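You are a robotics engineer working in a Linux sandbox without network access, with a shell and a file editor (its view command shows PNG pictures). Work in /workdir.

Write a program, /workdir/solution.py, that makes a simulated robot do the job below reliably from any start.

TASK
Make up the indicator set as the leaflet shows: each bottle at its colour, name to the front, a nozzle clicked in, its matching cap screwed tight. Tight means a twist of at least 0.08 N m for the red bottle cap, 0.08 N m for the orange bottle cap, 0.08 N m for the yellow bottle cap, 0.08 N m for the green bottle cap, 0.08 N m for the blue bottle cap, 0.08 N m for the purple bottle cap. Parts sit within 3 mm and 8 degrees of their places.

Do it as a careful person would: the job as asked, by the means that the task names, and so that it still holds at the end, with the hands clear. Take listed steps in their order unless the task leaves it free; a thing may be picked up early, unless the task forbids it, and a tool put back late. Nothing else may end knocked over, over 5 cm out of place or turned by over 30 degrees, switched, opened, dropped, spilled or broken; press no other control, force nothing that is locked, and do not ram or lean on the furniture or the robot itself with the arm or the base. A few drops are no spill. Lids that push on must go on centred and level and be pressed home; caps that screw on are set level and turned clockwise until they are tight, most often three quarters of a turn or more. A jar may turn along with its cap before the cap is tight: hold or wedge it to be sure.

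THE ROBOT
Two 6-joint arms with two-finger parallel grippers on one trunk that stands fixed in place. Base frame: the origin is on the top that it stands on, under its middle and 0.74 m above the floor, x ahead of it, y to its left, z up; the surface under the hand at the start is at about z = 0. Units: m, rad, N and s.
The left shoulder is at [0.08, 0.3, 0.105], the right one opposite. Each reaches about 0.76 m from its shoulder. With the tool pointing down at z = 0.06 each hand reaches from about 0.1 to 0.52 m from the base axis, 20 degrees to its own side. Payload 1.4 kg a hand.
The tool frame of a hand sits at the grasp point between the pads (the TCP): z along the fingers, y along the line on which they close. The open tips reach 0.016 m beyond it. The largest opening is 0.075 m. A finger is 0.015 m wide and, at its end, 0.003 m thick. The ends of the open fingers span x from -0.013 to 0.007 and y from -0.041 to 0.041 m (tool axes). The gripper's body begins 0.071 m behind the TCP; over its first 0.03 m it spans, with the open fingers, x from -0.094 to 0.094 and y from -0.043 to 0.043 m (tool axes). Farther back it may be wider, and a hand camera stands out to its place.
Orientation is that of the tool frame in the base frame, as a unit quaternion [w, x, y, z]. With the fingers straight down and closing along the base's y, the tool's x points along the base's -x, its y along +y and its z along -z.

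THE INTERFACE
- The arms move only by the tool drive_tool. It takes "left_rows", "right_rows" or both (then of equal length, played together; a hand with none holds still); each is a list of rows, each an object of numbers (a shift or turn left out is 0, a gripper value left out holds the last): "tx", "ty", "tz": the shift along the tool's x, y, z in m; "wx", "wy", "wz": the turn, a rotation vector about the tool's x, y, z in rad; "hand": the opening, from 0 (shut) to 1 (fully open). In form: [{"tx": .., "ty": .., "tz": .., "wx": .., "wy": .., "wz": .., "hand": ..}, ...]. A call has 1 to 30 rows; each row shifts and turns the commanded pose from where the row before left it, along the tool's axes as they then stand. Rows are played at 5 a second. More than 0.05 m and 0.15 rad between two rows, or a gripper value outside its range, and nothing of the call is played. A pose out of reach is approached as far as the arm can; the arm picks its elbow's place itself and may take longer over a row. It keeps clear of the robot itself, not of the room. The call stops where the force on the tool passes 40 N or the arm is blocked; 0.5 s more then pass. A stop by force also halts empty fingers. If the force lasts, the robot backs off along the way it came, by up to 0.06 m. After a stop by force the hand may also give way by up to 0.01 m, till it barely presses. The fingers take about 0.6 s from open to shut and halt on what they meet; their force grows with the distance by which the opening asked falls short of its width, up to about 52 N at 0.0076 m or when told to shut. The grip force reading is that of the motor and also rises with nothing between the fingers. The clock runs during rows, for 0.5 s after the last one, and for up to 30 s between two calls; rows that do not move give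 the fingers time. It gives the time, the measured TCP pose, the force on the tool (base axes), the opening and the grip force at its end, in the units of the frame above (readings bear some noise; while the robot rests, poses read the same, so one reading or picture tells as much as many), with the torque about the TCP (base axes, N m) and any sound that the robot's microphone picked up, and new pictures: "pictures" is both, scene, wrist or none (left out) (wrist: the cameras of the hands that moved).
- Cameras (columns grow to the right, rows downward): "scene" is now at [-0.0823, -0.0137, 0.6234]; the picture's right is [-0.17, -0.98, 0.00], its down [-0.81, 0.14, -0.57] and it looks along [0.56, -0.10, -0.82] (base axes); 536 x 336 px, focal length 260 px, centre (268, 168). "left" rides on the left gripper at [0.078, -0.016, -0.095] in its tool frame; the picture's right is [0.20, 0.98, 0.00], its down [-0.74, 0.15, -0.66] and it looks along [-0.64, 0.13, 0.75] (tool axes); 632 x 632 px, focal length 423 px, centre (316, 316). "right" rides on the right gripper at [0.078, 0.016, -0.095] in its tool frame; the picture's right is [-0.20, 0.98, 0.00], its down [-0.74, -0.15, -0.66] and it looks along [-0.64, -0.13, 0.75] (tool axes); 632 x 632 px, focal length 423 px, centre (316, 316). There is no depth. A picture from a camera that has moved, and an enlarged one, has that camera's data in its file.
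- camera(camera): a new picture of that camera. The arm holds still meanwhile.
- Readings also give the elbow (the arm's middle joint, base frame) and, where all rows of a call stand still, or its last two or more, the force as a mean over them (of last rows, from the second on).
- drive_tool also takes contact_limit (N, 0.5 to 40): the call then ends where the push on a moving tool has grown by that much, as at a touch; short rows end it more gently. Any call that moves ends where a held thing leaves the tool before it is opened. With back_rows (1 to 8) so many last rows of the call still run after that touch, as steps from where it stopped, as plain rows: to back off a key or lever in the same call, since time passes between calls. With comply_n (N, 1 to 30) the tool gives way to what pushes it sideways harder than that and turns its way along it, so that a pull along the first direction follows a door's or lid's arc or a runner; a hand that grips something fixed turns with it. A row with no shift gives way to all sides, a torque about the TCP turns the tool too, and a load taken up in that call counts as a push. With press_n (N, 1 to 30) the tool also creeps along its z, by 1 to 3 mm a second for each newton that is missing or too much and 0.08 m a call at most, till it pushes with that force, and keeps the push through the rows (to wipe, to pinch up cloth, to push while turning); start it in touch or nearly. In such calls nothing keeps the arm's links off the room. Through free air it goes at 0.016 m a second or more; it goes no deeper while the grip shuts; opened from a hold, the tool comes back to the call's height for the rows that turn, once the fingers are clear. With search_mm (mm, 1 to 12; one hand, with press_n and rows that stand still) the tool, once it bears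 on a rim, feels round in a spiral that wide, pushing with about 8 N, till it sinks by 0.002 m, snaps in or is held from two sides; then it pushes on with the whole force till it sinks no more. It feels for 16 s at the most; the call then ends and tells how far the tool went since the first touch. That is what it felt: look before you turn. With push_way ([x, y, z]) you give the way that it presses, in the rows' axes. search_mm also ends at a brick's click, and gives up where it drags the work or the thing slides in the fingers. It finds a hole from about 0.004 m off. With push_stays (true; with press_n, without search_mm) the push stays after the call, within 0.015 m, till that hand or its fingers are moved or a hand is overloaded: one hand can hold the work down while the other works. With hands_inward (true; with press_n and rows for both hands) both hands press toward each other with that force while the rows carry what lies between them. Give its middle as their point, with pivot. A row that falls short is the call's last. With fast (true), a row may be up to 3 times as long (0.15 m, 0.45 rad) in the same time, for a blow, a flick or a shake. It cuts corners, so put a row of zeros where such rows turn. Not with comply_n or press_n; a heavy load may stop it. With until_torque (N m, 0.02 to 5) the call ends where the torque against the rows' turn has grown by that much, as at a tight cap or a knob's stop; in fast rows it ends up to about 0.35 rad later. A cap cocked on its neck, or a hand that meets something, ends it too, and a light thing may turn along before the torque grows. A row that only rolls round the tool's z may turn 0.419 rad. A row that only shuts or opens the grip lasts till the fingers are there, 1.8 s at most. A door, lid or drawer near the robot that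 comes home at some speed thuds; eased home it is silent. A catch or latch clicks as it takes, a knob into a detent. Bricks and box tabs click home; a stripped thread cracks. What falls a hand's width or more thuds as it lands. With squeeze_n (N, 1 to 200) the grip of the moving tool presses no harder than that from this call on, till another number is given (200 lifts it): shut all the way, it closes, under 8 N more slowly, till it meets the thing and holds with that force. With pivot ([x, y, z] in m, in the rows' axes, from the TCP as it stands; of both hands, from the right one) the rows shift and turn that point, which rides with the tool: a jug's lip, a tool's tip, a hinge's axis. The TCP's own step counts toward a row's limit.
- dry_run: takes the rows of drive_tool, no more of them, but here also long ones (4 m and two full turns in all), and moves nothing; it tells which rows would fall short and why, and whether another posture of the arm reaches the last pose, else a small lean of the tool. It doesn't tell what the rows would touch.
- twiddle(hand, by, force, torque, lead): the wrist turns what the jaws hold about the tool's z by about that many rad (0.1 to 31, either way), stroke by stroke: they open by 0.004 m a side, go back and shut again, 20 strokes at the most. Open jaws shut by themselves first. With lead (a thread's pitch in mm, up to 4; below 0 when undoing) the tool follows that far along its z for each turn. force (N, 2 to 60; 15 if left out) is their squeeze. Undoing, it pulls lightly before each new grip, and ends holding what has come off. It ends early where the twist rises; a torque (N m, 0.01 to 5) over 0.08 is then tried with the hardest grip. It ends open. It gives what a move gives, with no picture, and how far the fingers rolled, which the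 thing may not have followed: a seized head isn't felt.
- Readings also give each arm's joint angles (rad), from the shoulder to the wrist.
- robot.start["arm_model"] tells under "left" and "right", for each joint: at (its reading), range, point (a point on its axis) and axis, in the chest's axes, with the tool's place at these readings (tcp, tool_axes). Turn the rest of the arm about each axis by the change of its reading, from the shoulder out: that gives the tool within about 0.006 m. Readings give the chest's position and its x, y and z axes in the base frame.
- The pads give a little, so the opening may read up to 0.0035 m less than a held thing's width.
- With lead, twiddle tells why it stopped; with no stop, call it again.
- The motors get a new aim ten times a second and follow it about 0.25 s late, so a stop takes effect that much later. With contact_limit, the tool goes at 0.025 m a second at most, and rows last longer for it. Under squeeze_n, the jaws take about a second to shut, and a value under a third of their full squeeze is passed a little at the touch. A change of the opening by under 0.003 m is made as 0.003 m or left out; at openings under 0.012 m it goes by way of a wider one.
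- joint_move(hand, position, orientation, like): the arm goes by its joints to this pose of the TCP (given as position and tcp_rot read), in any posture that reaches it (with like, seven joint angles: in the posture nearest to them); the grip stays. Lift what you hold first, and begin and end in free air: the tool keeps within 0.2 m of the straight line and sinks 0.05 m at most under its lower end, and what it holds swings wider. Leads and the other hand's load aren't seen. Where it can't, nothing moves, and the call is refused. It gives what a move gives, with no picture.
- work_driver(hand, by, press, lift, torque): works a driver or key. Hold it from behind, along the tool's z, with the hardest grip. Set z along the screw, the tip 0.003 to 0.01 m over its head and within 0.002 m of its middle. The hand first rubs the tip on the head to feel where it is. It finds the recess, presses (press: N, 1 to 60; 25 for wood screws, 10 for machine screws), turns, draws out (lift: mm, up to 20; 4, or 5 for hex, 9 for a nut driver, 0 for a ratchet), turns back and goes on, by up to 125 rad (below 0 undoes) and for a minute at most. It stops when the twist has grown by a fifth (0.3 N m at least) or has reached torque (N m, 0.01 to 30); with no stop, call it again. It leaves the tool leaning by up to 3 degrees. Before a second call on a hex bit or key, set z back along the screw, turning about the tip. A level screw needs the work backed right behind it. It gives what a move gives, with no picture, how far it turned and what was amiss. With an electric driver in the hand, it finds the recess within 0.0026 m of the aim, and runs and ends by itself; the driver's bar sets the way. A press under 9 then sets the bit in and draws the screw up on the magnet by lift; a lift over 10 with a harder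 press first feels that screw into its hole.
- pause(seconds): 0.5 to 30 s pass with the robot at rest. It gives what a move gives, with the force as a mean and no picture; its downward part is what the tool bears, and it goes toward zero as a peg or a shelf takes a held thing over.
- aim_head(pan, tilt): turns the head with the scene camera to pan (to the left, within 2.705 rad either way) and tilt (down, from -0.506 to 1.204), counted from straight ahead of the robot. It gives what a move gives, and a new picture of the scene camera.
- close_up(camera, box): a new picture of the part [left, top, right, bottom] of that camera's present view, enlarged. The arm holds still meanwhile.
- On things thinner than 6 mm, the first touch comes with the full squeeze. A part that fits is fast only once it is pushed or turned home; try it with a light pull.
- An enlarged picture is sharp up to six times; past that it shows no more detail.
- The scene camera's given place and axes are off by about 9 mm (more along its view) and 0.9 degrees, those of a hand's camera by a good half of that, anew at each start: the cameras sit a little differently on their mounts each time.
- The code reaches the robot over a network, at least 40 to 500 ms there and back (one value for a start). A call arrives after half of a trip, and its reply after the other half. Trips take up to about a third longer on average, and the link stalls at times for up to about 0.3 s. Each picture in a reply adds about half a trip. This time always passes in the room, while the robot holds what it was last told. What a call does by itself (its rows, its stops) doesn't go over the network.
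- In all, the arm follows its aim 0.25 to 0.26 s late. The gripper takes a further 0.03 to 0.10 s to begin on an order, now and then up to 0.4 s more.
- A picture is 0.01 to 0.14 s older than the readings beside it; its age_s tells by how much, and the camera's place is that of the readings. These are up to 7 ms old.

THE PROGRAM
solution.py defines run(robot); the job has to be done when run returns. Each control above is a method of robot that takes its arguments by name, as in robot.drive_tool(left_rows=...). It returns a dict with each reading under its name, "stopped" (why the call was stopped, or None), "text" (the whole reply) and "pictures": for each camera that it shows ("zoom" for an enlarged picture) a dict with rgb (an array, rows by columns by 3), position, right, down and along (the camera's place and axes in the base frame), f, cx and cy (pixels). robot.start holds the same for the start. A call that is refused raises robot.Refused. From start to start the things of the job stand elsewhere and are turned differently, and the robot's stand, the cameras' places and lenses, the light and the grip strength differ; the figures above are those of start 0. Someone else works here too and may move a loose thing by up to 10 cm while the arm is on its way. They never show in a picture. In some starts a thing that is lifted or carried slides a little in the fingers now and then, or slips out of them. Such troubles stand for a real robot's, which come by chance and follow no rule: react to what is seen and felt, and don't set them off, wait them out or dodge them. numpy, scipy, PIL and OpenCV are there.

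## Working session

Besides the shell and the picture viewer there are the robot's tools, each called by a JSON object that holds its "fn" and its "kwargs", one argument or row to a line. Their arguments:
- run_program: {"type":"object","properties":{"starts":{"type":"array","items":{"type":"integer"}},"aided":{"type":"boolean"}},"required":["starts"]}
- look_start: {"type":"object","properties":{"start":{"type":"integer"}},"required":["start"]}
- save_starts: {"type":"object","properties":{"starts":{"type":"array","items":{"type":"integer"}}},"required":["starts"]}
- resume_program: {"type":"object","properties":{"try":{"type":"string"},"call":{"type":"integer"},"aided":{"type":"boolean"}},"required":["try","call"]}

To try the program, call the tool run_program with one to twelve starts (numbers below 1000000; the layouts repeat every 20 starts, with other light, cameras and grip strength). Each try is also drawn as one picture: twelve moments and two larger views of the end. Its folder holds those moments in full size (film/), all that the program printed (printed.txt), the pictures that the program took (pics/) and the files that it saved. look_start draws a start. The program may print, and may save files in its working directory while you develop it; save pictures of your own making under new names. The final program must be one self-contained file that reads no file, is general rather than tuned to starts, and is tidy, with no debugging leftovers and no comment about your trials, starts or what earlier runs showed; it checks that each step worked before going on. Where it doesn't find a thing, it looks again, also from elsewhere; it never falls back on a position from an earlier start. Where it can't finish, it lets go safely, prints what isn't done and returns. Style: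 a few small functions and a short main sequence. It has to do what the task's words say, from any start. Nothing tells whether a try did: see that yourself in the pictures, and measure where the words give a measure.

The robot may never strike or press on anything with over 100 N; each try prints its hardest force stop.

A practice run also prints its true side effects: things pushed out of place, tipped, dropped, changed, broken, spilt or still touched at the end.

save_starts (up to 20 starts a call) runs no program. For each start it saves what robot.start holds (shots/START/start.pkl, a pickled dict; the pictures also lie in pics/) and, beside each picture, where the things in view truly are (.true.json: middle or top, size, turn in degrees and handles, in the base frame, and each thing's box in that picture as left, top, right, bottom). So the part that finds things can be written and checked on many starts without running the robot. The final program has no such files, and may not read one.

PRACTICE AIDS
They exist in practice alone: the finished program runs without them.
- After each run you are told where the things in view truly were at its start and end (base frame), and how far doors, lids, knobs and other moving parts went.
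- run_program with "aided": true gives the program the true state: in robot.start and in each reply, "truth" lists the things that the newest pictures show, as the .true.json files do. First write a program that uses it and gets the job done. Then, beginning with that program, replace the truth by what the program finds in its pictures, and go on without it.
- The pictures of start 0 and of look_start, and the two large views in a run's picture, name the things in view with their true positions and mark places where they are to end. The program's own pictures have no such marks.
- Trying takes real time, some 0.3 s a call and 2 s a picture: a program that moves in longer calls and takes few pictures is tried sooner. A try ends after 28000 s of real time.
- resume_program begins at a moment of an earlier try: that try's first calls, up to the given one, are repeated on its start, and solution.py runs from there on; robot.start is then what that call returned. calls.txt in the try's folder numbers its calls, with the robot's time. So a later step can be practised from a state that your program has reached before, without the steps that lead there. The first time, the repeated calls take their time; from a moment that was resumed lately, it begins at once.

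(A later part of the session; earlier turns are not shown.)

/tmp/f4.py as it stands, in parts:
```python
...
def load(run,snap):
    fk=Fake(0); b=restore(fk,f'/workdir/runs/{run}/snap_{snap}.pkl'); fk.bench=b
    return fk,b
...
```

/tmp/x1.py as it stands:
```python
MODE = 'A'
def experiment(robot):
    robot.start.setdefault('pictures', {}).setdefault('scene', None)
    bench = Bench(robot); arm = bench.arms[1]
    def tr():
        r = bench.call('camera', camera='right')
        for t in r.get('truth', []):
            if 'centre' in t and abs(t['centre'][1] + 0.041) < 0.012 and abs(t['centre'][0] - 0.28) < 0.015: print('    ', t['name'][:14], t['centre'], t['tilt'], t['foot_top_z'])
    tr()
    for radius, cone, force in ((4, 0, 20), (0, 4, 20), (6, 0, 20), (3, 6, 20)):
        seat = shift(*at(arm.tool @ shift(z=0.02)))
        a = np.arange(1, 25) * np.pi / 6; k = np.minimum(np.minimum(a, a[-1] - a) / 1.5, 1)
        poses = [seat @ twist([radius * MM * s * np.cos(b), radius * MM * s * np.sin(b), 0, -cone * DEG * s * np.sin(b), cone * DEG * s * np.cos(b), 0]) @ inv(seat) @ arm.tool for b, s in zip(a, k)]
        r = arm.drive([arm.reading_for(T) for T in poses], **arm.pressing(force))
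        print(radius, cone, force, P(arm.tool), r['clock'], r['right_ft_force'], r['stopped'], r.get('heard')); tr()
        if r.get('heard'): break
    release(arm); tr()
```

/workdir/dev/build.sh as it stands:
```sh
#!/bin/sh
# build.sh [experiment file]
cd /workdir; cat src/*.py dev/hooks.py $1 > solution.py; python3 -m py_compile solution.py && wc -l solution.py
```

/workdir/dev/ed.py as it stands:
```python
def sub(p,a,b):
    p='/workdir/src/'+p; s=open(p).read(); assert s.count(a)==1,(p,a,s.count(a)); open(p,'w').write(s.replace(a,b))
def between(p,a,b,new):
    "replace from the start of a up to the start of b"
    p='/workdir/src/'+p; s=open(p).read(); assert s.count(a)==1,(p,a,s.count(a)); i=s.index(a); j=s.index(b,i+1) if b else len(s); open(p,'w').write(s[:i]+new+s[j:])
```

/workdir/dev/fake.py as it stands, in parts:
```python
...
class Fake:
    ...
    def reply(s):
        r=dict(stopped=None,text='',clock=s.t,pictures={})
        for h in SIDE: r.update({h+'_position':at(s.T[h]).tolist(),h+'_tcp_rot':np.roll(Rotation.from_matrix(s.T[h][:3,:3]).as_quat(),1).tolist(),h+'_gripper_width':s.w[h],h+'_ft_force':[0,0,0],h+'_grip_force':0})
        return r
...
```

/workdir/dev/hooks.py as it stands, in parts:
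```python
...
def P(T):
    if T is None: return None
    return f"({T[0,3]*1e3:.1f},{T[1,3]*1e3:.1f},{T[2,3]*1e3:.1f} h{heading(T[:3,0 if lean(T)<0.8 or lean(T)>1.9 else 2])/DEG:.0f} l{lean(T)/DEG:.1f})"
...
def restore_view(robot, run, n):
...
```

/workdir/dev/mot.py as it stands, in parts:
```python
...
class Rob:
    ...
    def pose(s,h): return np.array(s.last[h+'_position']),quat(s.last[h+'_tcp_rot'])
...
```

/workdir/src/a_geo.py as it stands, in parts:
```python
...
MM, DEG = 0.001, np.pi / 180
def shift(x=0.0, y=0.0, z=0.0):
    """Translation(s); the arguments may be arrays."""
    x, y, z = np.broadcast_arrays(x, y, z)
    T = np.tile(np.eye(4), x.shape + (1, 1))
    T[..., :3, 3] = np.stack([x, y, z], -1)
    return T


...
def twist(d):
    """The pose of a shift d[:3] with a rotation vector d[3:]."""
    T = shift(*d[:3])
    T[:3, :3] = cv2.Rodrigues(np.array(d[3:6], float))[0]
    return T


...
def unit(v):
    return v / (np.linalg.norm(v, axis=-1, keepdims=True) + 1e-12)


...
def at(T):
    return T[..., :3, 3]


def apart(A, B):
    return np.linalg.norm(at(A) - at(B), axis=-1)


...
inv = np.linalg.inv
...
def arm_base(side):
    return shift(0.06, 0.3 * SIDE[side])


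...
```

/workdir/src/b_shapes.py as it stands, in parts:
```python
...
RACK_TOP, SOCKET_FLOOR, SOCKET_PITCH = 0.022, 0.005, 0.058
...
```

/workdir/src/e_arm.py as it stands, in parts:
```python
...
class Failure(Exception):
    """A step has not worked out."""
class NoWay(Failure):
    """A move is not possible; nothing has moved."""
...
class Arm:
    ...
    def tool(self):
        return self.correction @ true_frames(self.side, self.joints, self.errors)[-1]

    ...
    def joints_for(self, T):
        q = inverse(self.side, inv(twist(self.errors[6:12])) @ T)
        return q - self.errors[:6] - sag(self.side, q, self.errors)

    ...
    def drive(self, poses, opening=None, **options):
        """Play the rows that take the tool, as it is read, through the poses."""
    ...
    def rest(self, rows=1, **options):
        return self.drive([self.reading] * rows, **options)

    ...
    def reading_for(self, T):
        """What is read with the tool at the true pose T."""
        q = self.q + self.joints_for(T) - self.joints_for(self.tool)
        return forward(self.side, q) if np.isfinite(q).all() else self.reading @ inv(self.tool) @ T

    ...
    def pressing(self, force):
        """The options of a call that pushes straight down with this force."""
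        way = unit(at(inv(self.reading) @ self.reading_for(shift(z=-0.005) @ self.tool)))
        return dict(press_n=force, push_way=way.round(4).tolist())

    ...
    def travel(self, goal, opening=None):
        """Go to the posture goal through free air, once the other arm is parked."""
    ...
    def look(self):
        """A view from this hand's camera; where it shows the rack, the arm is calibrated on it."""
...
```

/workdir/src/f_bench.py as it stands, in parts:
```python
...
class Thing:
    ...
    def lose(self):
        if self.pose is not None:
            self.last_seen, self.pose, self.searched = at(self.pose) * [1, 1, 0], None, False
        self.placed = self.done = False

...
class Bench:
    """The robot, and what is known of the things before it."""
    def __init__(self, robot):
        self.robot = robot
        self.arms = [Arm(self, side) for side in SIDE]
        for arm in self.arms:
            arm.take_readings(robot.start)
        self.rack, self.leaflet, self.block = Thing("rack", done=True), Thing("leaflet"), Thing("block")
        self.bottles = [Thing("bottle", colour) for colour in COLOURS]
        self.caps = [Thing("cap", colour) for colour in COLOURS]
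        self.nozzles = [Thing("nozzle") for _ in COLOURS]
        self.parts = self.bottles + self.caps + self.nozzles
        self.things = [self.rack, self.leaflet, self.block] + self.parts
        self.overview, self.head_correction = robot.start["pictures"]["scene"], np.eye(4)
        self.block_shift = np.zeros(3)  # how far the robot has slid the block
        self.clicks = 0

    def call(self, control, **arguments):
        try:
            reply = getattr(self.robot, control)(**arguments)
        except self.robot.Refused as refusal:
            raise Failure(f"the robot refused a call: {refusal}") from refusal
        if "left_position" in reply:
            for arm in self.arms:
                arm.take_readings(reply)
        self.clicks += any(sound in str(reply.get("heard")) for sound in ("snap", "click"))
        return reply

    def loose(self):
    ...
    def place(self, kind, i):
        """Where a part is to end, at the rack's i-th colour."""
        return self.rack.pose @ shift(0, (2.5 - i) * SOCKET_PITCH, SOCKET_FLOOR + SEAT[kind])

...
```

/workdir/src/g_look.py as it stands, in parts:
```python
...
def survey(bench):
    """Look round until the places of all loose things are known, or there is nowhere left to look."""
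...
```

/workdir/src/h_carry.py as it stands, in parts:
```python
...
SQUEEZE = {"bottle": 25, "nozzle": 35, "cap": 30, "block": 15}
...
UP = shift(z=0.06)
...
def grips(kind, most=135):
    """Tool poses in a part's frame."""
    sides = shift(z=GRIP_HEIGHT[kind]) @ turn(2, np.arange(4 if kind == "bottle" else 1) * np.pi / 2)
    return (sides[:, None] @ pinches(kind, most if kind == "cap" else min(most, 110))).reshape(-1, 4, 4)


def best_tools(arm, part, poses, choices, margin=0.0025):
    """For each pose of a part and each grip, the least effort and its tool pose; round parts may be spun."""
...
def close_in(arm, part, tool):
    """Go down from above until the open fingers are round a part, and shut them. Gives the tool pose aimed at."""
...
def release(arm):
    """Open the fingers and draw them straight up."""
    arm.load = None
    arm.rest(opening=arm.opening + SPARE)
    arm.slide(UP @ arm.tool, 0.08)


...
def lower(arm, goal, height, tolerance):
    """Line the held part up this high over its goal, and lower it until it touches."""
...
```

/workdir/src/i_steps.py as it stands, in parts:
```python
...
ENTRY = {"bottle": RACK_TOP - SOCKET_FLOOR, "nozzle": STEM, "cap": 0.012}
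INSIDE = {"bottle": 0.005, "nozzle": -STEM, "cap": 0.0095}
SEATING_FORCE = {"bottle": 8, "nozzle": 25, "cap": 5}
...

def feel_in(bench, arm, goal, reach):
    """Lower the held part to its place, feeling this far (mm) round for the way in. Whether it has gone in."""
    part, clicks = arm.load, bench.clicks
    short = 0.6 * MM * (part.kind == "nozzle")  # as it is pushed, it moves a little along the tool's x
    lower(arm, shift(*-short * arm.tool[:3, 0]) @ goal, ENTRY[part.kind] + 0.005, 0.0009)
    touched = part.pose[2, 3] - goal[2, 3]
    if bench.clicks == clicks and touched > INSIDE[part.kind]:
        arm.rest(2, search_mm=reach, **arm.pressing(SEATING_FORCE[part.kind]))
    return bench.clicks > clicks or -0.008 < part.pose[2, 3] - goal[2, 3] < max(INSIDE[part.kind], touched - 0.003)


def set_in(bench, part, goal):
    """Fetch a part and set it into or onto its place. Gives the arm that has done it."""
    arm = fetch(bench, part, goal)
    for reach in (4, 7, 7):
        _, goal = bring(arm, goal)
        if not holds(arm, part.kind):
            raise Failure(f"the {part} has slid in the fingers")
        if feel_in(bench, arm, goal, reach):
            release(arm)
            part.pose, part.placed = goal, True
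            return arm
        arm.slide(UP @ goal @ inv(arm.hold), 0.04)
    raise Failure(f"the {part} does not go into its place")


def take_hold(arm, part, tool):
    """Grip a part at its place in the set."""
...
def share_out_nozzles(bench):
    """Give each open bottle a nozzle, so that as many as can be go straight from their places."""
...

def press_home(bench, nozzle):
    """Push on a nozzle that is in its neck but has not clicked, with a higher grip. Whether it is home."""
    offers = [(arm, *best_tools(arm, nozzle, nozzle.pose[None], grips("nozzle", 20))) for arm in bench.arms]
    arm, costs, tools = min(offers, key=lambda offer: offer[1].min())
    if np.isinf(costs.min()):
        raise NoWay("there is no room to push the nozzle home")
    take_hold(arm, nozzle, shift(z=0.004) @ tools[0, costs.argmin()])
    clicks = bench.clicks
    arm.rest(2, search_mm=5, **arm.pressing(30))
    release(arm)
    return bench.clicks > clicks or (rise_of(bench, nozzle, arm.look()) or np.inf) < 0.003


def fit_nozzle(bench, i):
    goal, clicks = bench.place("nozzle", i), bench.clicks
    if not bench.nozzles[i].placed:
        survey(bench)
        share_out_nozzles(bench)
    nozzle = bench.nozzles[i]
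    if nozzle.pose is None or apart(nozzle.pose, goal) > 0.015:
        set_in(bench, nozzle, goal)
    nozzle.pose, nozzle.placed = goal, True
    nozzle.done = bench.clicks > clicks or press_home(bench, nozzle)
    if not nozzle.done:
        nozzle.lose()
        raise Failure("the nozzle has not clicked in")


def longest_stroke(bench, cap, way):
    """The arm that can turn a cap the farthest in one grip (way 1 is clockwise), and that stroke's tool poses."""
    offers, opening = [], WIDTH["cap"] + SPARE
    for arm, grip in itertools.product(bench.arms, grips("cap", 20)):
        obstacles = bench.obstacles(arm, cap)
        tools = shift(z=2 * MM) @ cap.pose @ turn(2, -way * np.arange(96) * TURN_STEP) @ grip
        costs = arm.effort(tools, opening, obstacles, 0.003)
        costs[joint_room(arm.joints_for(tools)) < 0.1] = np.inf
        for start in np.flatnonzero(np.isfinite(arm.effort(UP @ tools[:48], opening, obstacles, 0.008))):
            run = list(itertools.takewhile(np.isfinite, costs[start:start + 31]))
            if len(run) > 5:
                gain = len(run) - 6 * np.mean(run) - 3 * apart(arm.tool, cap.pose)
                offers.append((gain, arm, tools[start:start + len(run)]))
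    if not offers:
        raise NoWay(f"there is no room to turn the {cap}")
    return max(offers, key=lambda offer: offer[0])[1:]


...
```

{"fn": "resume_program", "kwargs": {
  "try": "033_start105",
  "call": 390,
  "aided": true
}}

```text
start 105: the program ran to its end; ended at 780 s after 8 calls; force stops 0; side effects: none; picture: runs/038_start105/film.png
truly, at the start (base frame, m): red dropper bottle middle [0.453, 0.331, 0.038], turned -72.0 degrees; orange dropper bottle middle [0.194, 0.173, 0.038], turned -63.0 degrees; yellow dropper bottle middle [0.303, 0.449, 0.038], turned -76.0 degrees; green dropper bottle middle [0.216, 0.347, 0.038], turned -49.0 degrees; blue dropper bottle middle [0.376, 0.157, 0.038], turned -85.0 degrees; purple dropper bottle middle [0.418, 0.236, 0.038], turned -66.0 degrees; red bottle cap middle [0.27, -0.391, 0.02], turned -61.0 degrees; orange bottle cap middle [0.496, -0.278, 0.013], turned -120.0 degrees; yellow bottle cap middle [0.205, -0.29, 0.02], turned -110.0 degrees; green bottle cap middle [0.4, -0.37, 0.02], turned -82.0 degrees; blue bottle cap middle [0.252, -0.332, 0.02], turned -69.0 degrees; dropper nozzle middle [0.41, -0.168, 0.007], turned -123.0 degrees; purple bottle cap middle [0.353, -0.251, 0.013], turned 97.0 degrees; nozzle block middle [0.417, -0.017, 0.008], turned -89.0 degrees; leaflet middle [0.584, 0.053, 0.133], turned -99.0 degrees; blue test lead middle [0.25, -0.684, 0.003]
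truly, at the end (base frame, m): red dropper bottle middle [0.28, 0.133, 0.043], turned -90.0 degrees; orange dropper bottle middle [0.28, 0.075, 0.043], turned -90.0 degrees; yellow dropper bottle middle [0.28, 0.017, 0.043], turned -90.0 degrees; green dropper bottle middle [0.28, -0.041, 0.043], turned -90.0 degrees; blue dropper bottle middle [0.28, -0.099, 0.043], turned -90.0 degrees; purple dropper bottle middle [0.28, -0.157, 0.043], turned -90.0 degrees; dropper nozzle middle [0.28, 0.133, 0.089], turned -90.0 degrees; dropper nozzle middle [0.28, 0.075, 0.089], turned -105.0 degrees; orange bottle cap middle [0.496, -0.278, 0.013], turned -120.0 degrees; dropper nozzle middle [0.281, -0.041, 0.09], turned -74.0 degrees; yellow bottle cap middle [0.205, -0.29, 0.02], turned -110.0 degrees; dropper nozzle middle [0.28, -0.157, 0.089], turned -15.0 degrees; green bottle cap middle [0.4, -0.37, 0.02], turned -82.0 degrees; dropper nozzle middle [0.28, -0.099, 0.089], turned -14.0 degrees; blue bottle cap middle [0.252, -0.332, 0.02], turned -69.0 degrees; dropper nozzle middle [0.28, 0.017, 0.088], turned -123.0 degrees
     green dropper  [0.281, -0.041, 0.043] 0 [0.005, 0.081]
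     dropper nozzle [0.281, -0.042, 0.09] 3 [0.074, 0.106]
4 0 20 (275.1,-38.5,94.9 h155 l174.0) 772.0 [-2.4, -3.3, 21.3] None None
     green dropper  [0.281, -0.04, 0.043] 0 [0.005, 0.081]
     dropper nozzle [0.281, -0.042, 0.09] 5 [0.074, 0.106]
0 4 20 (274.8,-38.2,95.1 h155 l173.1) 777.6 [0.1, -3.8, 20.8] None snap
     green dropper  [0.28, -0.04, 0.043] 0 [0.005, 0.081]
     dropper nozzle [0.281, -0.041, 0.09] 5 [0.074, 0.106]
     green dropper  [0.28, -0.041, 0.043] 0 [0.005, 0.081]
     dropper nozzle [0.281, -0.041, 0.09] 3 [0.074, 0.106]
calls 8 clock 780.3 real 47 cpu 1
```

```bash
cd /workdir && sed -i 's/for radius, cone, force in .*/for radius, cone, force in ((0, 5, 20), (0, 5, 20), (0, 8, 25), (4, 0, 20)):/' /tmp/x1.py && sh dev/build.sh /tmp/x1.py
```

```text
1973 solution.py
```

{"fn": "resume_program", "kwargs": {
  "try": "033_start105",
  "call": 334,
  "aided": true
}}

```text
start 105: the program ran to its end; ended at 646 s after 6 calls; force stops 0; side effects: none; picture: runs/039_start105/film.png
truly, at the start (base frame, m): red dropper bottle middle [0.453, 0.331, 0.038], turned -72.0 degrees; orange dropper bottle middle [0.194, 0.173, 0.038], turned -63.0 degrees; yellow dropper bottle middle [0.303, 0.449, 0.038], turned -76.0 degrees; green dropper bottle middle [0.216, 0.347, 0.038], turned -49.0 degrees; blue dropper bottle middle [0.376, 0.157, 0.038], turned -85.0 degrees; purple dropper bottle middle [0.418, 0.236, 0.038], turned -66.0 degrees; red bottle cap middle [0.27, -0.391, 0.02], turned -61.0 degrees; orange bottle cap middle [0.496, -0.278, 0.013], turned -120.0 degrees; yellow bottle cap middle [0.205, -0.29, 0.02], turned -110.0 degrees; green bottle cap middle [0.4, -0.37, 0.02], turned -82.0 degrees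; blue bottle cap middle [0.252, -0.332, 0.02], turned -69.0 degrees; dropper nozzle middle [0.41, -0.168, 0.007], turned -123.0 degrees; purple bottle cap middle [0.353, -0.251, 0.013], turned 97.0 degrees; nozzle block middle [0.417, -0.017, 0.008], turned -89.0 degrees; leaflet middle [0.584, 0.053, 0.133], turned -99.0 degrees; blue test lead middle [0.25, -0.684, 0.003]
truly, at the end (base frame, m): red dropper bottle middle [0.28, 0.133, 0.043], turned -90.0 degrees; orange dropper bottle middle [0.28, 0.075, 0.043], turned -90.0 degrees; yellow dropper bottle middle [0.28, 0.017, 0.043], turned -90.0 degrees; green dropper bottle middle [0.28, -0.041, 0.043], turned -90.0 degrees; blue dropper bottle middle [0.28, -0.099, 0.043], turned -90.0 degrees; purple dropper bottle middle [0.28, -0.157, 0.043], turned -90.0 degrees; dropper nozzle middle [0.28, 0.133, 0.089], turned -90.0 degrees; red bottle cap middle [0.27, -0.391, 0.02], turned -61.0 degrees; dropper nozzle middle [0.28, 0.075, 0.089], turned -105.0 degrees; orange bottle cap middle [0.496, -0.278, 0.013], turned -120.0 degrees; dropper nozzle middle [0.279, -0.042, 0.09], turned -77.0 degrees; yellow bottle cap middle [0.205, -0.29, 0.02], turned -110.0 degrees; green bottle cap middle [0.4, -0.37, 0.02], turned -82.0 degrees; dropper nozzle middle [0.417, -0.051, 0.024], turned -89.0 degrees; blue bottle cap middle [0.252, -0.332, 0.02], turned -69.0 degrees; dropper nozzle middle [0.28, 0.017, 0.088], turned -123.0 degrees
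     green dropper  [0.279, -0.04, 0.044] 1 [0.006, 0.082]
     dropper nozzle [0.279, -0.042, 0.094] 8 [0.077, 0.111]
0 5 20 (276.1,-36.1,95.6 h-130 l164.5) 643.0 [-2.8, -3.9, 20.7] None snap
     green dropper  [0.281, -0.04, 0.043] 0 [0.005, 0.081]
     dropper nozzle [0.28, -0.041, 0.09] 6 [0.073, 0.106]
     green dropper  [0.28, -0.041, 0.043] 0 [0.005, 0.081]
     dropper nozzle [0.279, -0.042, 0.09] 6 [0.073, 0.106]
calls 6 clock 645.7 real 632 cpu 1
```

```bash
cd /workdir && python3 - <<'E'
import glob,pickle,collections
C=collections.Counter()
for f in sorted(glob.glob('runs/0*/replies.pkl')):
    try: st,rs=pickle.load(open(f,'rb'))
    except Exception: continue
    last={}
    for r in rs:
        for t in r[-1].get('truth',[]) or []:
            if t['name']=='dropper nozzle' and 'centre' in t and 0.087<t['centre'][2]<0.0915: last[round(t['centre'][1]/0.02)]=(t['tilt'],t['centre'][2])
    if last: print(f[5:18],list(last.values()))
    C.update(v[0] for v in last.values())
print(sorted(C.items()))
E
sed -n '/press_home/,+14p' runs/029_start63/log.txt | head -16 | cut -c1-200; sed -n 288,292p runs/029_start63/calls.txt
sed -i "s/abs(t\['centre'\]\[1\] + 0.041) < 0.012 and abs(t\['centre'\]\[0\] - 0.28) < 0.015/abs(t['centre'][1] - y0) < 0.014 and abs(t['centre'][0] - x0) < 0.017/; s/    def tr():/    x0, y0, _ = at(arm.tool)\n    def tr():/; s/((0, 5, 20), (0, 5, 20), (0, 8, 25), (4, 0, 20))/((0, 4, 20), (0, 4, 25), (0, 6, 25), (4, 0, 20))/" /tmp/x1.py; sh dev/build.sh /tmp/x1.py
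```

```text
010_start5/re [(7, 0.09)]
011_start5/re [(7, 0.09)]
014_start5/re [(1, 0.088)]
027_start12/r [(1, 0.089), (1, 0.089), (1, 0.089), (0, 0.089), (1, 0.089), (1, 0.089)]
027_start9/re [(1, 0.089), (1, 0.089), (2, 0.089), (0, 0.088), (0, 0.088)]
028_start13/r [(1, 0.089), (4, 0.089), (0, 0.089), (0, 0.089), (1, 0.089)]
028_start6/re [(3, 0.089), (0, 0.089), (1, 0.089), (1, 0.089), (0, 0.089)]
034_start105/ [(2, 0.09), (0, 0.089), (1, 0.089), (0, 0.088)]
035_start105/ [(1, 0.089), (2, 0.089), (3, 0.09), (0, 0.089), (1, 0.089), (0, 0.088)]
036_start105/ [(1, 0.089), (2, 0.089), (1, 0.091), (0, 0.089), (1, 0.089), (0, 0.088)]
038_start105/ [(1, 0.089), (2, 0.089), (3, 0.09), (0, 0.089), (1, 0.089), (0, 0.088)]
039_start105/ [(1, 0.089), (2, 0.089), (6, 0.09), (0, 0.088)]
[(0, 16), (1, 21), (2, 6), (3, 3), (4, 1), (6, 1), (7, 2)]
[ 284  535.0   888]   press_home nozzle
[ 284  535.0   888]    take_hold nozzle
[ 285  536.1   889]     travel right 1 [51. 18. 74. 76. -1.  4.] [1.9 -1.5 -2.2 | -0.4 0.4 -0.3] cpu 0.0
[ 286  537.0   893]     calib right 15 jump [0.3 0.3 0.3 | 0.1 -0.0 -0.1] resid [0.2 0.2 0.2 | 0.1 -0.0 -0.1] sd [0.73 0.73 0.85 0.29 0.32 0.16]
[ 286  537.0   893]     settle 0 [1.4 -0.8 -0.4 | -0.4 0.3 -0.3] -> [1.4 -0.8 -0.4 | -0.4 0.3 -0.3]
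[ 287  540.5   897]     call drive_tool right {'contact_limit': 8} tool (282.8,-10.2,104.3 h-135 l169.8) w29.6 F [0.3, 0.2, 0.3] g 0.0 stop:  {}
[ 289  542.3   899]     settle 2 [3.6 0.1 1.7 | 0.1 -0.2 -0.3] -> [-0.1 0.1 -1.0 | -0.0 -0.1 0.2]
[ 290  544.0   902]     call drive_tool right {'squeeze_n': 35} tool (279.2,-10.1,102.2 h-134 l170.0) w14.0 F [0.7, -1.1, -0.3] g 30.9 stop:  {}
[ 291  561.7   947]    call drive_tool right {'search_mm': 3, 'press_n': 30} tool (278.5,-7.7,99.2 h-134 l167.9) w14.0 F [-2.1, -3.1, 10.1] g 30.9 stop:  {'the right tool went since the first touch': 
[ 291  561.7   947]    release
[ 294  565.1   955]    calib right 16 jump [0.5 -1.1 -0.0 | -0.2 -0.1 -0.1] resid [0.6 -0.8 0.2 | -0.1 -0.1 -0.1] sd [0.62 0.61 0.73 0.29 0.33 0.16]
[ 294  565.1   955]    rise nozzle 6.6 [-0.0 0.2 6.6 | -1.1 -0.2 -0.0] score 0.70 shown 1.00
[ 294  565.1   955]   FAIL fit_nozzle the nozzle has not clicked in
[ 294  565.1   955]  recover
[ 294  565.1   955]  fit_nozzle 2
[ 358  710.1  1232]   press_home nozzle
288 541.4 s drive_tool
289 542.3 s drive_tool
290 544.0 s drive_tool
291 561.7 s drive_tool
292 562.7 s drive_tool
1974 solution.py
```

{"fn": "resume_program", "kwargs": {
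  "try": "029_start63",
  "call": 290,
  "aided": true
}}

```text
start 63: the program ran to its end; ended at 570 s after 12 calls; force stops 1, the hardest at 40 N; side effects: none; picture: runs/040_start63/film.png
truly, at the start (base frame, m): red dropper bottle middle [0.367, 0.215, 0.038], turned -99.0 degrees; orange dropper bottle middle [0.248, 0.148, 0.038], turned 143.0 degrees; yellow dropper bottle middle [0.451, 0.322, 0.038], turned -64.0 degrees; green dropper bottle middle [0.182, 0.239, 0.038], turned -88.0 degrees; blue dropper bottle middle [0.51, 0.08, 0.038], turned 134.0 degrees; purple dropper bottle middle [0.363, 0.109, 0.038], turned -68.0 degrees; dropper nozzle middle [0.4, 0.053, 0.008], turned 165.0 degrees; orange bottle cap middle [0.392, -0.451, 0.013], turned 121.0 degrees; yellow bottle cap middle [0.232, -0.308, 0.02], turned -106.0 degrees; dropper nozzle middle [0.409, -0.176, 0.024], turned -91.0 degrees; green bottle cap middle [0.47, -0.506, 0.02], turned -116.0 degrees; dropper nozzle middle [0.409, -0.221, 0.024], turned -91.0 degrees; blue bottle cap middle [0.303, -0.41, 0.013], turned -173.0 degrees; dropper nozzle middle [0.408, -0.266, 0.024], turned -91.0 degrees; purple bottle cap middle [0.421, -0.343, 0.02], turned -115.0 degrees; leaflet middle [0.562, -0.238, 0.133], turned -87.0 degrees
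truly, at the end (base frame, m): red dropper bottle middle [0.28, 0.033, 0.043], turned -90.0 degrees; orange dropper bottle middle [0.28, -0.025, 0.043], turned -90.0 degrees; yellow dropper bottle middle [0.28, -0.083, 0.043], turned -90.0 degrees; green dropper bottle middle [0.28, -0.141, 0.043], turned -90.0 degrees; blue dropper bottle middle [0.28, -0.199, 0.043], turned -90.0 degrees; purple dropper bottle middle [0.28, -0.257, 0.043], turned -90.0 degrees; dropper nozzle middle [0.28, 0.033, 0.089], turned 97.0 degrees; dropper nozzle middle [0.407, -0.087, 0.024], turned -93.0 degrees; dropper nozzle middle [0.405, -0.132, 0.024], turned -92.0 degrees; yellow bottle cap middle [0.232, -0.308, 0.02], turned -106.0 degrees; dropper nozzle middle [0.281, -0.023, 0.093], turned -58.0 degrees; purple bottle cap middle [0.421, -0.343, 0.02], turned -115.0 degrees; nozzle block middle [0.404, -0.154, 0.008], turned -92.0 degrees; leaflet middle [0.562, -0.238, 0.133], turned -87.0 degrees
     orange dropper [0.28, -0.025, 0.044] 0 [0.006, 0.082]
     dropper nozzle [0.281, -0.023, 0.095] 11 [0.078, 0.112]
0 4 20 (273.1,-21.6,95.7 h-133 l165.0) 549.8 [-3.2, -5.0, 21.8] None None
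     orange dropper [0.281, -0.024, 0.043] 0 [0.005, 0.081]
     dropper nozzle [0.282, -0.023, 0.093] 6 [0.076, 0.109]
0 4 25 (273.2,-21.3,92.0 h-133 l164.1) 555.6 [-3.1, -4.6, 24.5] None None
     orange dropper [0.281, -0.024, 0.043] 1 [0.005, 0.081]
     dropper nozzle [0.282, -0.023, 0.093] 5 [0.076, 0.109]
0 6 25 (273.4,-21.5,91.9 h-133 l164.0) 561.5 [-3.2, -4.5, 25.4] None None
     orange dropper [0.281, -0.024, 0.043] 1 [0.005, 0.081]
     dropper nozzle [0.282, -0.023, 0.093] 5 [0.077, 0.109]
4 0 20 (274.4,-22.5,95.7 h-133 l164.5) 567.3 [-2.8, -4.3, 20.7] None None
     orange dropper [0.281, -0.024, 0.043] 0 [0.005, 0.081]
     dropper nozzle [0.282, -0.023, 0.093] 6 [0.076, 0.109]
     orange dropper [0.28, -0.025, 0.043] 0 [0.005, 0.081]
     dropper nozzle [0.281, -0.023, 0.093] 6 [0.077, 0.109]
calls 12 clock 570.1 real 527 cpu 1
```

```bash
cd /workdir && cat > /tmp/x2.py <<'E'
def experiment(robot):
    robot.start.setdefault('pictures', {}).setdefault('scene', None)
    bench = Bench(robot); arm = min(bench.arms, key=lambda a: a.tool[2, 3])
    x0, y0, _ = at(arm.tool)
    def tr():
        r = bench.call('camera', camera=arm.side)
        print('    ', [(t['centre'], t['tilt']) for t in r.get('truth', []) if 'centre' in t and abs(t['centre'][1] - y0) < 0.02 and abs(t['centre'][0] - x0) < 0.02])
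    tr()
    inward = unit((at(arm_base(arm.side)) - at(arm.tool)) * [1, 1, 0])
    for slope, cone, force, extra in TRIALS:
        seat = shift(*at(arm.tool @ shift(z=0.02)))
        a = np.arange(1, 25) * np.pi / 6; k = np.minimum(np.minimum(a, a[-1] - a) / 1.5, 1)
        poses = [seat @ twist([0, 0, 0, -cone * DEG * s * np.sin(b), cone * DEG * s * np.cos(b), 0]) @ inv(seat) @ arm.tool for b, s in zip(a, k)]
        way = unit(at(inv(arm.reading) @ arm.reading_for(shift(*0.005 * (slope * inward - Z)) @ arm.tool)))
        r = arm.drive([arm.reading_for(T) for T in poses][:2 if 'search_mm' in extra else 30], press_n=force, push_way=way.round(4).tolist(), **extra)
        print(slope, cone, force, extra, P(arm.tool), r['clock'], r[arm.side + '_ft_force'], r['stopped'], r.get('heard')); tr()
        if r.get('heard'): break
    release(arm); tr()
TRIALS = [(0.3, 0, 20, {}), (0.3, 4, 20, {}), (0.6, 0, 20, {}), (0.6, 4, 20, {})]
E
sh dev/build.sh /tmp/x2.py
```

```text
1975 solution.py
```

{"fn": "resume_program", "kwargs": {
  "try": "029_start63",
  "call": 290,
  "aided": true
}}

```text
start 63: the program ran to its end; ended at 570 s after 12 calls; force stops 1, the hardest at 40 N; side effects: none; picture: runs/041_start63/film.png
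truly, at the start (base frame, m): red dropper bottle middle [0.367, 0.215, 0.038], turned -99.0 degrees; orange dropper bottle middle [0.248, 0.148, 0.038], turned 143.0 degrees; yellow dropper bottle middle [0.451, 0.322, 0.038], turned -64.0 degrees; green dropper bottle middle [0.182, 0.239, 0.038], turned -88.0 degrees; blue dropper bottle middle [0.51, 0.08, 0.038], turned 134.0 degrees; purple dropper bottle middle [0.363, 0.109, 0.038], turned -68.0 degrees; dropper nozzle middle [0.4, 0.053, 0.008], turned 165.0 degrees; orange bottle cap middle [0.392, -0.451, 0.013], turned 121.0 degrees; yellow bottle cap middle [0.232, -0.308, 0.02], turned -106.0 degrees; dropper nozzle middle [0.409, -0.176, 0.024], turned -91.0 degrees; green bottle cap middle [0.47, -0.506, 0.02], turned -116.0 degrees; dropper nozzle middle [0.409, -0.221, 0.024], turned -91.0 degrees; blue bottle cap middle [0.303, -0.41, 0.013], turned -173.0 degrees; dropper nozzle middle [0.408, -0.266, 0.024], turned -91.0 degrees; purple bottle cap middle [0.421, -0.343, 0.02], turned -115.0 degrees; leaflet middle [0.562, -0.238, 0.133], turned -87.0 degrees
truly, at the end (base frame, m): red dropper bottle middle [0.28, 0.033, 0.043], turned -90.0 degrees; orange dropper bottle middle [0.28, -0.025, 0.043], turned -90.0 degrees; yellow dropper bottle middle [0.28, -0.083, 0.043], turned -90.0 degrees; green dropper bottle middle [0.28, -0.141, 0.043], turned -90.0 degrees; blue dropper bottle middle [0.28, -0.199, 0.043], turned -90.0 degrees; purple dropper bottle middle [0.28, -0.257, 0.043], turned -90.0 degrees; dropper nozzle middle [0.28, 0.033, 0.089], turned 97.0 degrees; red bottle cap middle [0.25, -0.427, 0.02], turned -66.0 degrees; dropper nozzle middle [0.407, -0.087, 0.024],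 turned -93.0 degrees; orange bottle cap middle [0.392, -0.451, 0.013], turned 121.0 degrees; dropper nozzle middle [0.405, -0.132, 0.024], turned -92.0 degrees; yellow bottle cap middle [0.232, -0.308, 0.02], turned -106.0 degrees; dropper nozzle middle [0.279, -0.026, 0.094], turned -59.0 degrees; blue bottle cap middle [0.303, -0.41, 0.013], turned -173.0 degrees; purple bottle cap middle [0.421, -0.343, 0.02], turned -115.0 degrees; nozzle block middle [0.404, -0.154, 0.008], turned -92.0 degrees
     [([0.28, -0.025, 0.044], 0), ([0.281, -0.023, 0.095], 11)]
0.3 0 20 {} (273.3,-23.2,96.0 h-133 l162.5) 549.8 [-1.7, -1.9, 20.6] None None
     [([0.28, -0.024, 0.043], 0), ([0.281, -0.024, 0.093], 4)]
0.3 4 20 {} (272.7,-23.2,93.7 h-133 l161.3) 555.6 [-2.5, -2.9, 22.5] None None
     [([0.281, -0.024, 0.043], 0), ([0.281, -0.024, 0.093], 2)]
0.6 0 20 {} (270.8,-25.4,90.1 h-133 l159.3) 561.5 [-3.3, -4.2, 27.7] None None
     [([0.281, -0.024, 0.043], 0), ([0.281, -0.024, 0.093], 1)]
0.6 4 20 {} (269.6,-25.0,89.8 h-133 l157.2) 567.3 [-4.4, -6.9, 31.6] None None
     [([0.281, -0.024, 0.043], 1), ([0.281, -0.025, 0.093], 3)]
     [([0.28, -0.025, 0.043], 0), ([0.279, -0.026, 0.094], 5)]
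calls 12 clock 570.1 real 61 cpu 1
```

```bash
cd /workdir && cat > /tmp/x3.py <<'E'
def experiment(robot):
    bench, arm = restore_view(robot, '029_start63', 286)
    i = 1
    goal = bench.place('nozzle', i); x0, y0 = 0.28, -0.025
    def tr(*a):
        r = bench.call('camera', camera=arm.side)
        print(*a, P(arm.tool), 'w', arm.opening, [(t['centre'], t['tilt']) for t in r.get('truth', []) if 'centre' in t and abs(t['centre'][1] - y0) < 0.02 and abs(t['centre'][0] - x0) < 0.02])
    release(arm); tr('free')
    nozzle = bench.nozzles[i]; nozzle.pose = goal
    costs, tools = best_tools(arm, nozzle, nozzle.pose[None], grips("nozzle", 20))
    tool = shift(z=0.015) @ tools[0, costs.argmin()]
    arm.travel(arm.joints_for(UP @ tool), 0.031); arm.look()
    SQUEEZE['nozzle'] = 10
    close_in(arm, nozzle, tool); tr('shut')
    for k in range(3):
        r = arm.rest(8, **arm.pressing(25)); tr('press', r[arm.side + '_ft_force'], r['stopped'], r.get('heard'))
        if r.get('heard'): break
    release(arm); tr('end')
E
sh dev/build.sh /tmp/x3.py
```

```text
1974 solution.py
```

{"fn": "resume_program", "kwargs": {
  "try": "029_start63",
  "call": 290,
  "aided": true
}}

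```text
start 63: the program ran to its end; ended at 566 s after 17 calls; force stops 0; side effects: none; picture: runs/042_start63/film.png
truly, at the start (base frame, m): red dropper bottle middle [0.367, 0.215, 0.038], turned -99.0 degrees; orange dropper bottle middle [0.248, 0.148, 0.038], turned 143.0 degrees; yellow dropper bottle middle [0.451, 0.322, 0.038], turned -64.0 degrees; green dropper bottle middle [0.182, 0.239, 0.038], turned -88.0 degrees; blue dropper bottle middle [0.51, 0.08, 0.038], turned 134.0 degrees; purple dropper bottle middle [0.363, 0.109, 0.038], turned -68.0 degrees; dropper nozzle middle [0.4, 0.053, 0.008], turned 165.0 degrees; orange bottle cap middle [0.392, -0.451, 0.013], turned 121.0 degrees; yellow bottle cap middle [0.232, -0.308, 0.02], turned -106.0 degrees; dropper nozzle middle [0.409, -0.176, 0.024], turned -91.0 degrees; green bottle cap middle [0.47, -0.506, 0.02], turned -116.0 degrees; dropper nozzle middle [0.409, -0.221, 0.024], turned -91.0 degrees; blue bottle cap middle [0.303, -0.41, 0.013], turned -173.0 degrees; dropper nozzle middle [0.408, -0.266, 0.024], turned -91.0 degrees; purple bottle cap middle [0.421, -0.343, 0.02], turned -115.0 degrees; leaflet middle [0.562, -0.238, 0.133], turned -87.0 degrees
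truly, at the end (base frame, m): red dropper bottle middle [0.28, 0.033, 0.043], turned -90.0 degrees; orange dropper bottle middle [0.28, -0.025, 0.043], turned -90.0 degrees; yellow dropper bottle middle [0.28, -0.083, 0.043], turned -90.0 degrees; green dropper bottle middle [0.28, -0.141, 0.043], turned -90.0 degrees; blue dropper bottle middle [0.28, -0.199, 0.043], turned -90.0 degrees; purple dropper bottle middle [0.28, -0.257, 0.043], turned -90.0 degrees; dropper nozzle middle [0.28, 0.033, 0.089], turned 97.0 degrees; dropper nozzle middle [0.407, -0.087, 0.024], turned -93.0 degrees; dropper nozzle middle [0.405, -0.132, 0.024], turned -92.0 degrees; yellow bottle cap middle [0.232, -0.308, 0.02], turned -106.0 degrees; dropper nozzle middle [0.28, -0.025, 0.089], turned -59.0 degrees; purple bottle cap middle [0.421, -0.343, 0.02], turned -115.0 degrees; nozzle block middle [0.404, -0.154, 0.008], turned -92.0 degrees; leaflet middle [0.562, -0.238, 0.133], turned -87.0 degrees
free (291.0,3.1,227.6 h-135 l169.7) w 0.03 [([0.28, -0.025, 0.043], 0), ([0.281, -0.023, 0.094], 11)]
shut (278.4,-11.4,114.4 h-135 l169.6) w 0.006 [([0.28, -0.025, 0.043], 0), ([0.281, -0.023, 0.094], 9)]
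press [-2.5, -2.6, 19.4] None None (278.8,-11.4,110.7 h-135 l166.0) w 0.006 [([0.28, -0.024, 0.043], 1), ([0.282, -0.022, 0.092], 9)]
press [-3.1, -4.2, 24.4] None snap (277.9,-12.9,104.9 h-135 l165.7) w 0.0062 [([0.281, -0.024, 0.043], 1), ([0.281, -0.023, 0.088], 2)]
end (279.0,-6.5,121.3 h-134 l169.5) w 0.0224 [([0.28, -0.025, 0.043], 0), ([0.28, -0.025, 0.089], 1)]
calls 303 clock 565.6 real 30 cpu 2
```

```bash
cd /workdir && cat dev/ed.py && cat > /tmp/e1.py <<'E'
exec(open('/workdir/dev/ed.py').read())
# clicks
sub('f_bench.py', "        self.clicks = 0\n", "        self.clicks = []  # where the tool was whenever a click was heard\n")
sub('f_bench.py', """        self.clicks += any(sound in str(reply.get("heard")) for sound in ("snap", "click"))
        return reply
""", """        if any(sound in str(reply.get("heard")) for sound in ("snap", "click")):
            self.clicks.append(min((arm.tool for arm in self.arms), key=lambda tool: tool[2, 3]))
        return reply

    def has_clicked(self, place):
        return any(np.linalg.norm((at(tool) - at(place))[:2]) < SOCKET_PITCH / 2 for tool in self.clicks)
""")
between('i_steps.py', 'def feel_in(', 'def set_in(', '''def feel_in(bench, arm, goal, reach):
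    """Lower the held part to its place, feeling this far (mm) round for the way in. Whether it has gone in."""
    def is_home():
        return part.kind == "nozzle" and bench.has_clicked(goal)

    part = arm.load
    short = 0.6 * MM * (part.kind == "nozzle")  # as it is pushed, it moves a little along the tool's x
    lower(arm, shift(*-short * arm.tool[:3, 0]) @ goal, ENTRY[part.kind] + 0.005, 0.0009)
    touched = part.pose[2, 3] - goal[2, 3]
    if not is_home() and touched > INSIDE[part.kind]:
        arm.rest(2, search_mm=reach, **arm.pressing(SEATING_FORCE[part.kind]))
    return is_home() or -0.008 < part.pose[2, 3] - goal[2, 3] < max(INSIDE[part.kind], touched - 0.003)


''')
between('i_steps.py', 'def press_home(', 'def longest_stroke(', '''def press_home(bench, nozzle):
    """Push on a nozzle that is in its neck but has not clicked. Fingers round its spout keep clear of the rim."""
    offers = [(arm, *best_tools(arm, nozzle, nozzle.pose[None], grips("nozzle", 20))) for arm in bench.arms]
    arm, costs, tools = min(offers, key=lambda offer: offer[1].min())
    if np.isinf(costs.min()):
        raise NoWay("there is no room to push the nozzle home")
    take_hold(arm, nozzle, shift(z=0.015) @ tools[0, costs.argmin()], "spout")
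    for force in (20, 25, 30):
        if not bench.has_clicked(nozzle.pose):
            arm.rest(8, **arm.pressing(force))
    release(arm)


def fit_nozzle(bench, i):
    goal = bench.place("nozzle", i)
    if not bench.nozzles[i].placed:
        survey(bench)
        share_out_nozzles(bench)
    nozzle = bench.nozzles[i]
    if not bench.has_clicked(goal) and (nozzle.pose is None or apart(nozzle.pose, goal) > 0.015):
        set_in(bench, nozzle, goal)
    nozzle.pose, nozzle.placed = goal, True
    if not bench.has_clicked(goal):
        press_home(bench, nozzle)
    nozzle.done = bench.has_clicked(goal)
    if not nozzle.done:
        nozzle.lose()
        raise Failure("the nozzle has not clicked in")


''')
E
grep -n "holds(\|SQUEEZE\|close_in(\|take_hold(\|searched" src/*.py
```

```text
def sub(p,a,b):
    p='/workdir/src/'+p; s=open(p).read(); assert s.count(a)==1,(p,a,s.count(a)); open(p,'w').write(s.replace(a,b))
def between(p,a,b,new):
    "replace from the start of a up to the start of b"
    p='/workdir/src/'+p; s=open(p).read(); assert s.count(a)==1,(p,a,s.count(a)); i=s.index(a); j=s.index(b,i+1) if b else len(s); open(p,'w').write(s[:i]+new+s[j:])
src/f_bench.py:16:    searched: bool = False  # looked for everywhere in vain
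src/f_bench.py:28:            self.last_seen, self.pose, self.searched = at(self.pose) * [1, 1, 0], None, False
src/g_look.py:59:        return [thing for thing in bench.loose() if thing.pose is None and not thing.searched]
src/g_look.py:74:        thing.searched = True
src/h_carry.py:8:SQUEEZE = {"bottle": 25, "nozzle": 35, "cap": 30, "block": 15}
src/h_carry.py:95:def holds(arm, kind):
src/h_carry.py:133:def close_in(arm, part, tool):
src/h_carry.py:146:    arm.rest(opening=0, squeeze_n=SQUEEZE[part.kind])
src/h_carry.py:159:    tool = close_in(arm, part, aim(bench, arm, part, tool, WIDTH[part.kind] + SPARE))
src/h_carry.py:160:    if not holds(arm, part.kind):
src/h_carry.py:198:    close_in(arm, part, aim(bench, arm, part, tool, opening))
src/h_carry.py:241:    close_in(arm, block, tools[best])
src/i_steps.py:37:        if not holds(arm, part.kind):
src/i_steps.py:47:def take_hold(arm, part, tool):
src/i_steps.py:51:    close_in(arm, part, tool)
src/i_steps.py:52:    if not holds(arm, part.kind):
src/i_steps.py:86:    take_hold(arm, nozzle, shift(z=0.004) @ tools[0, costs.argmin()])
src/i_steps.py:138:    take_hold(arm, cap, tools[0])
src/i_steps.py:152:        arm.rest(opening=0, squeeze_n=SQUEEZE["cap"])
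src/i_steps.py:188:        part.searched = False
```

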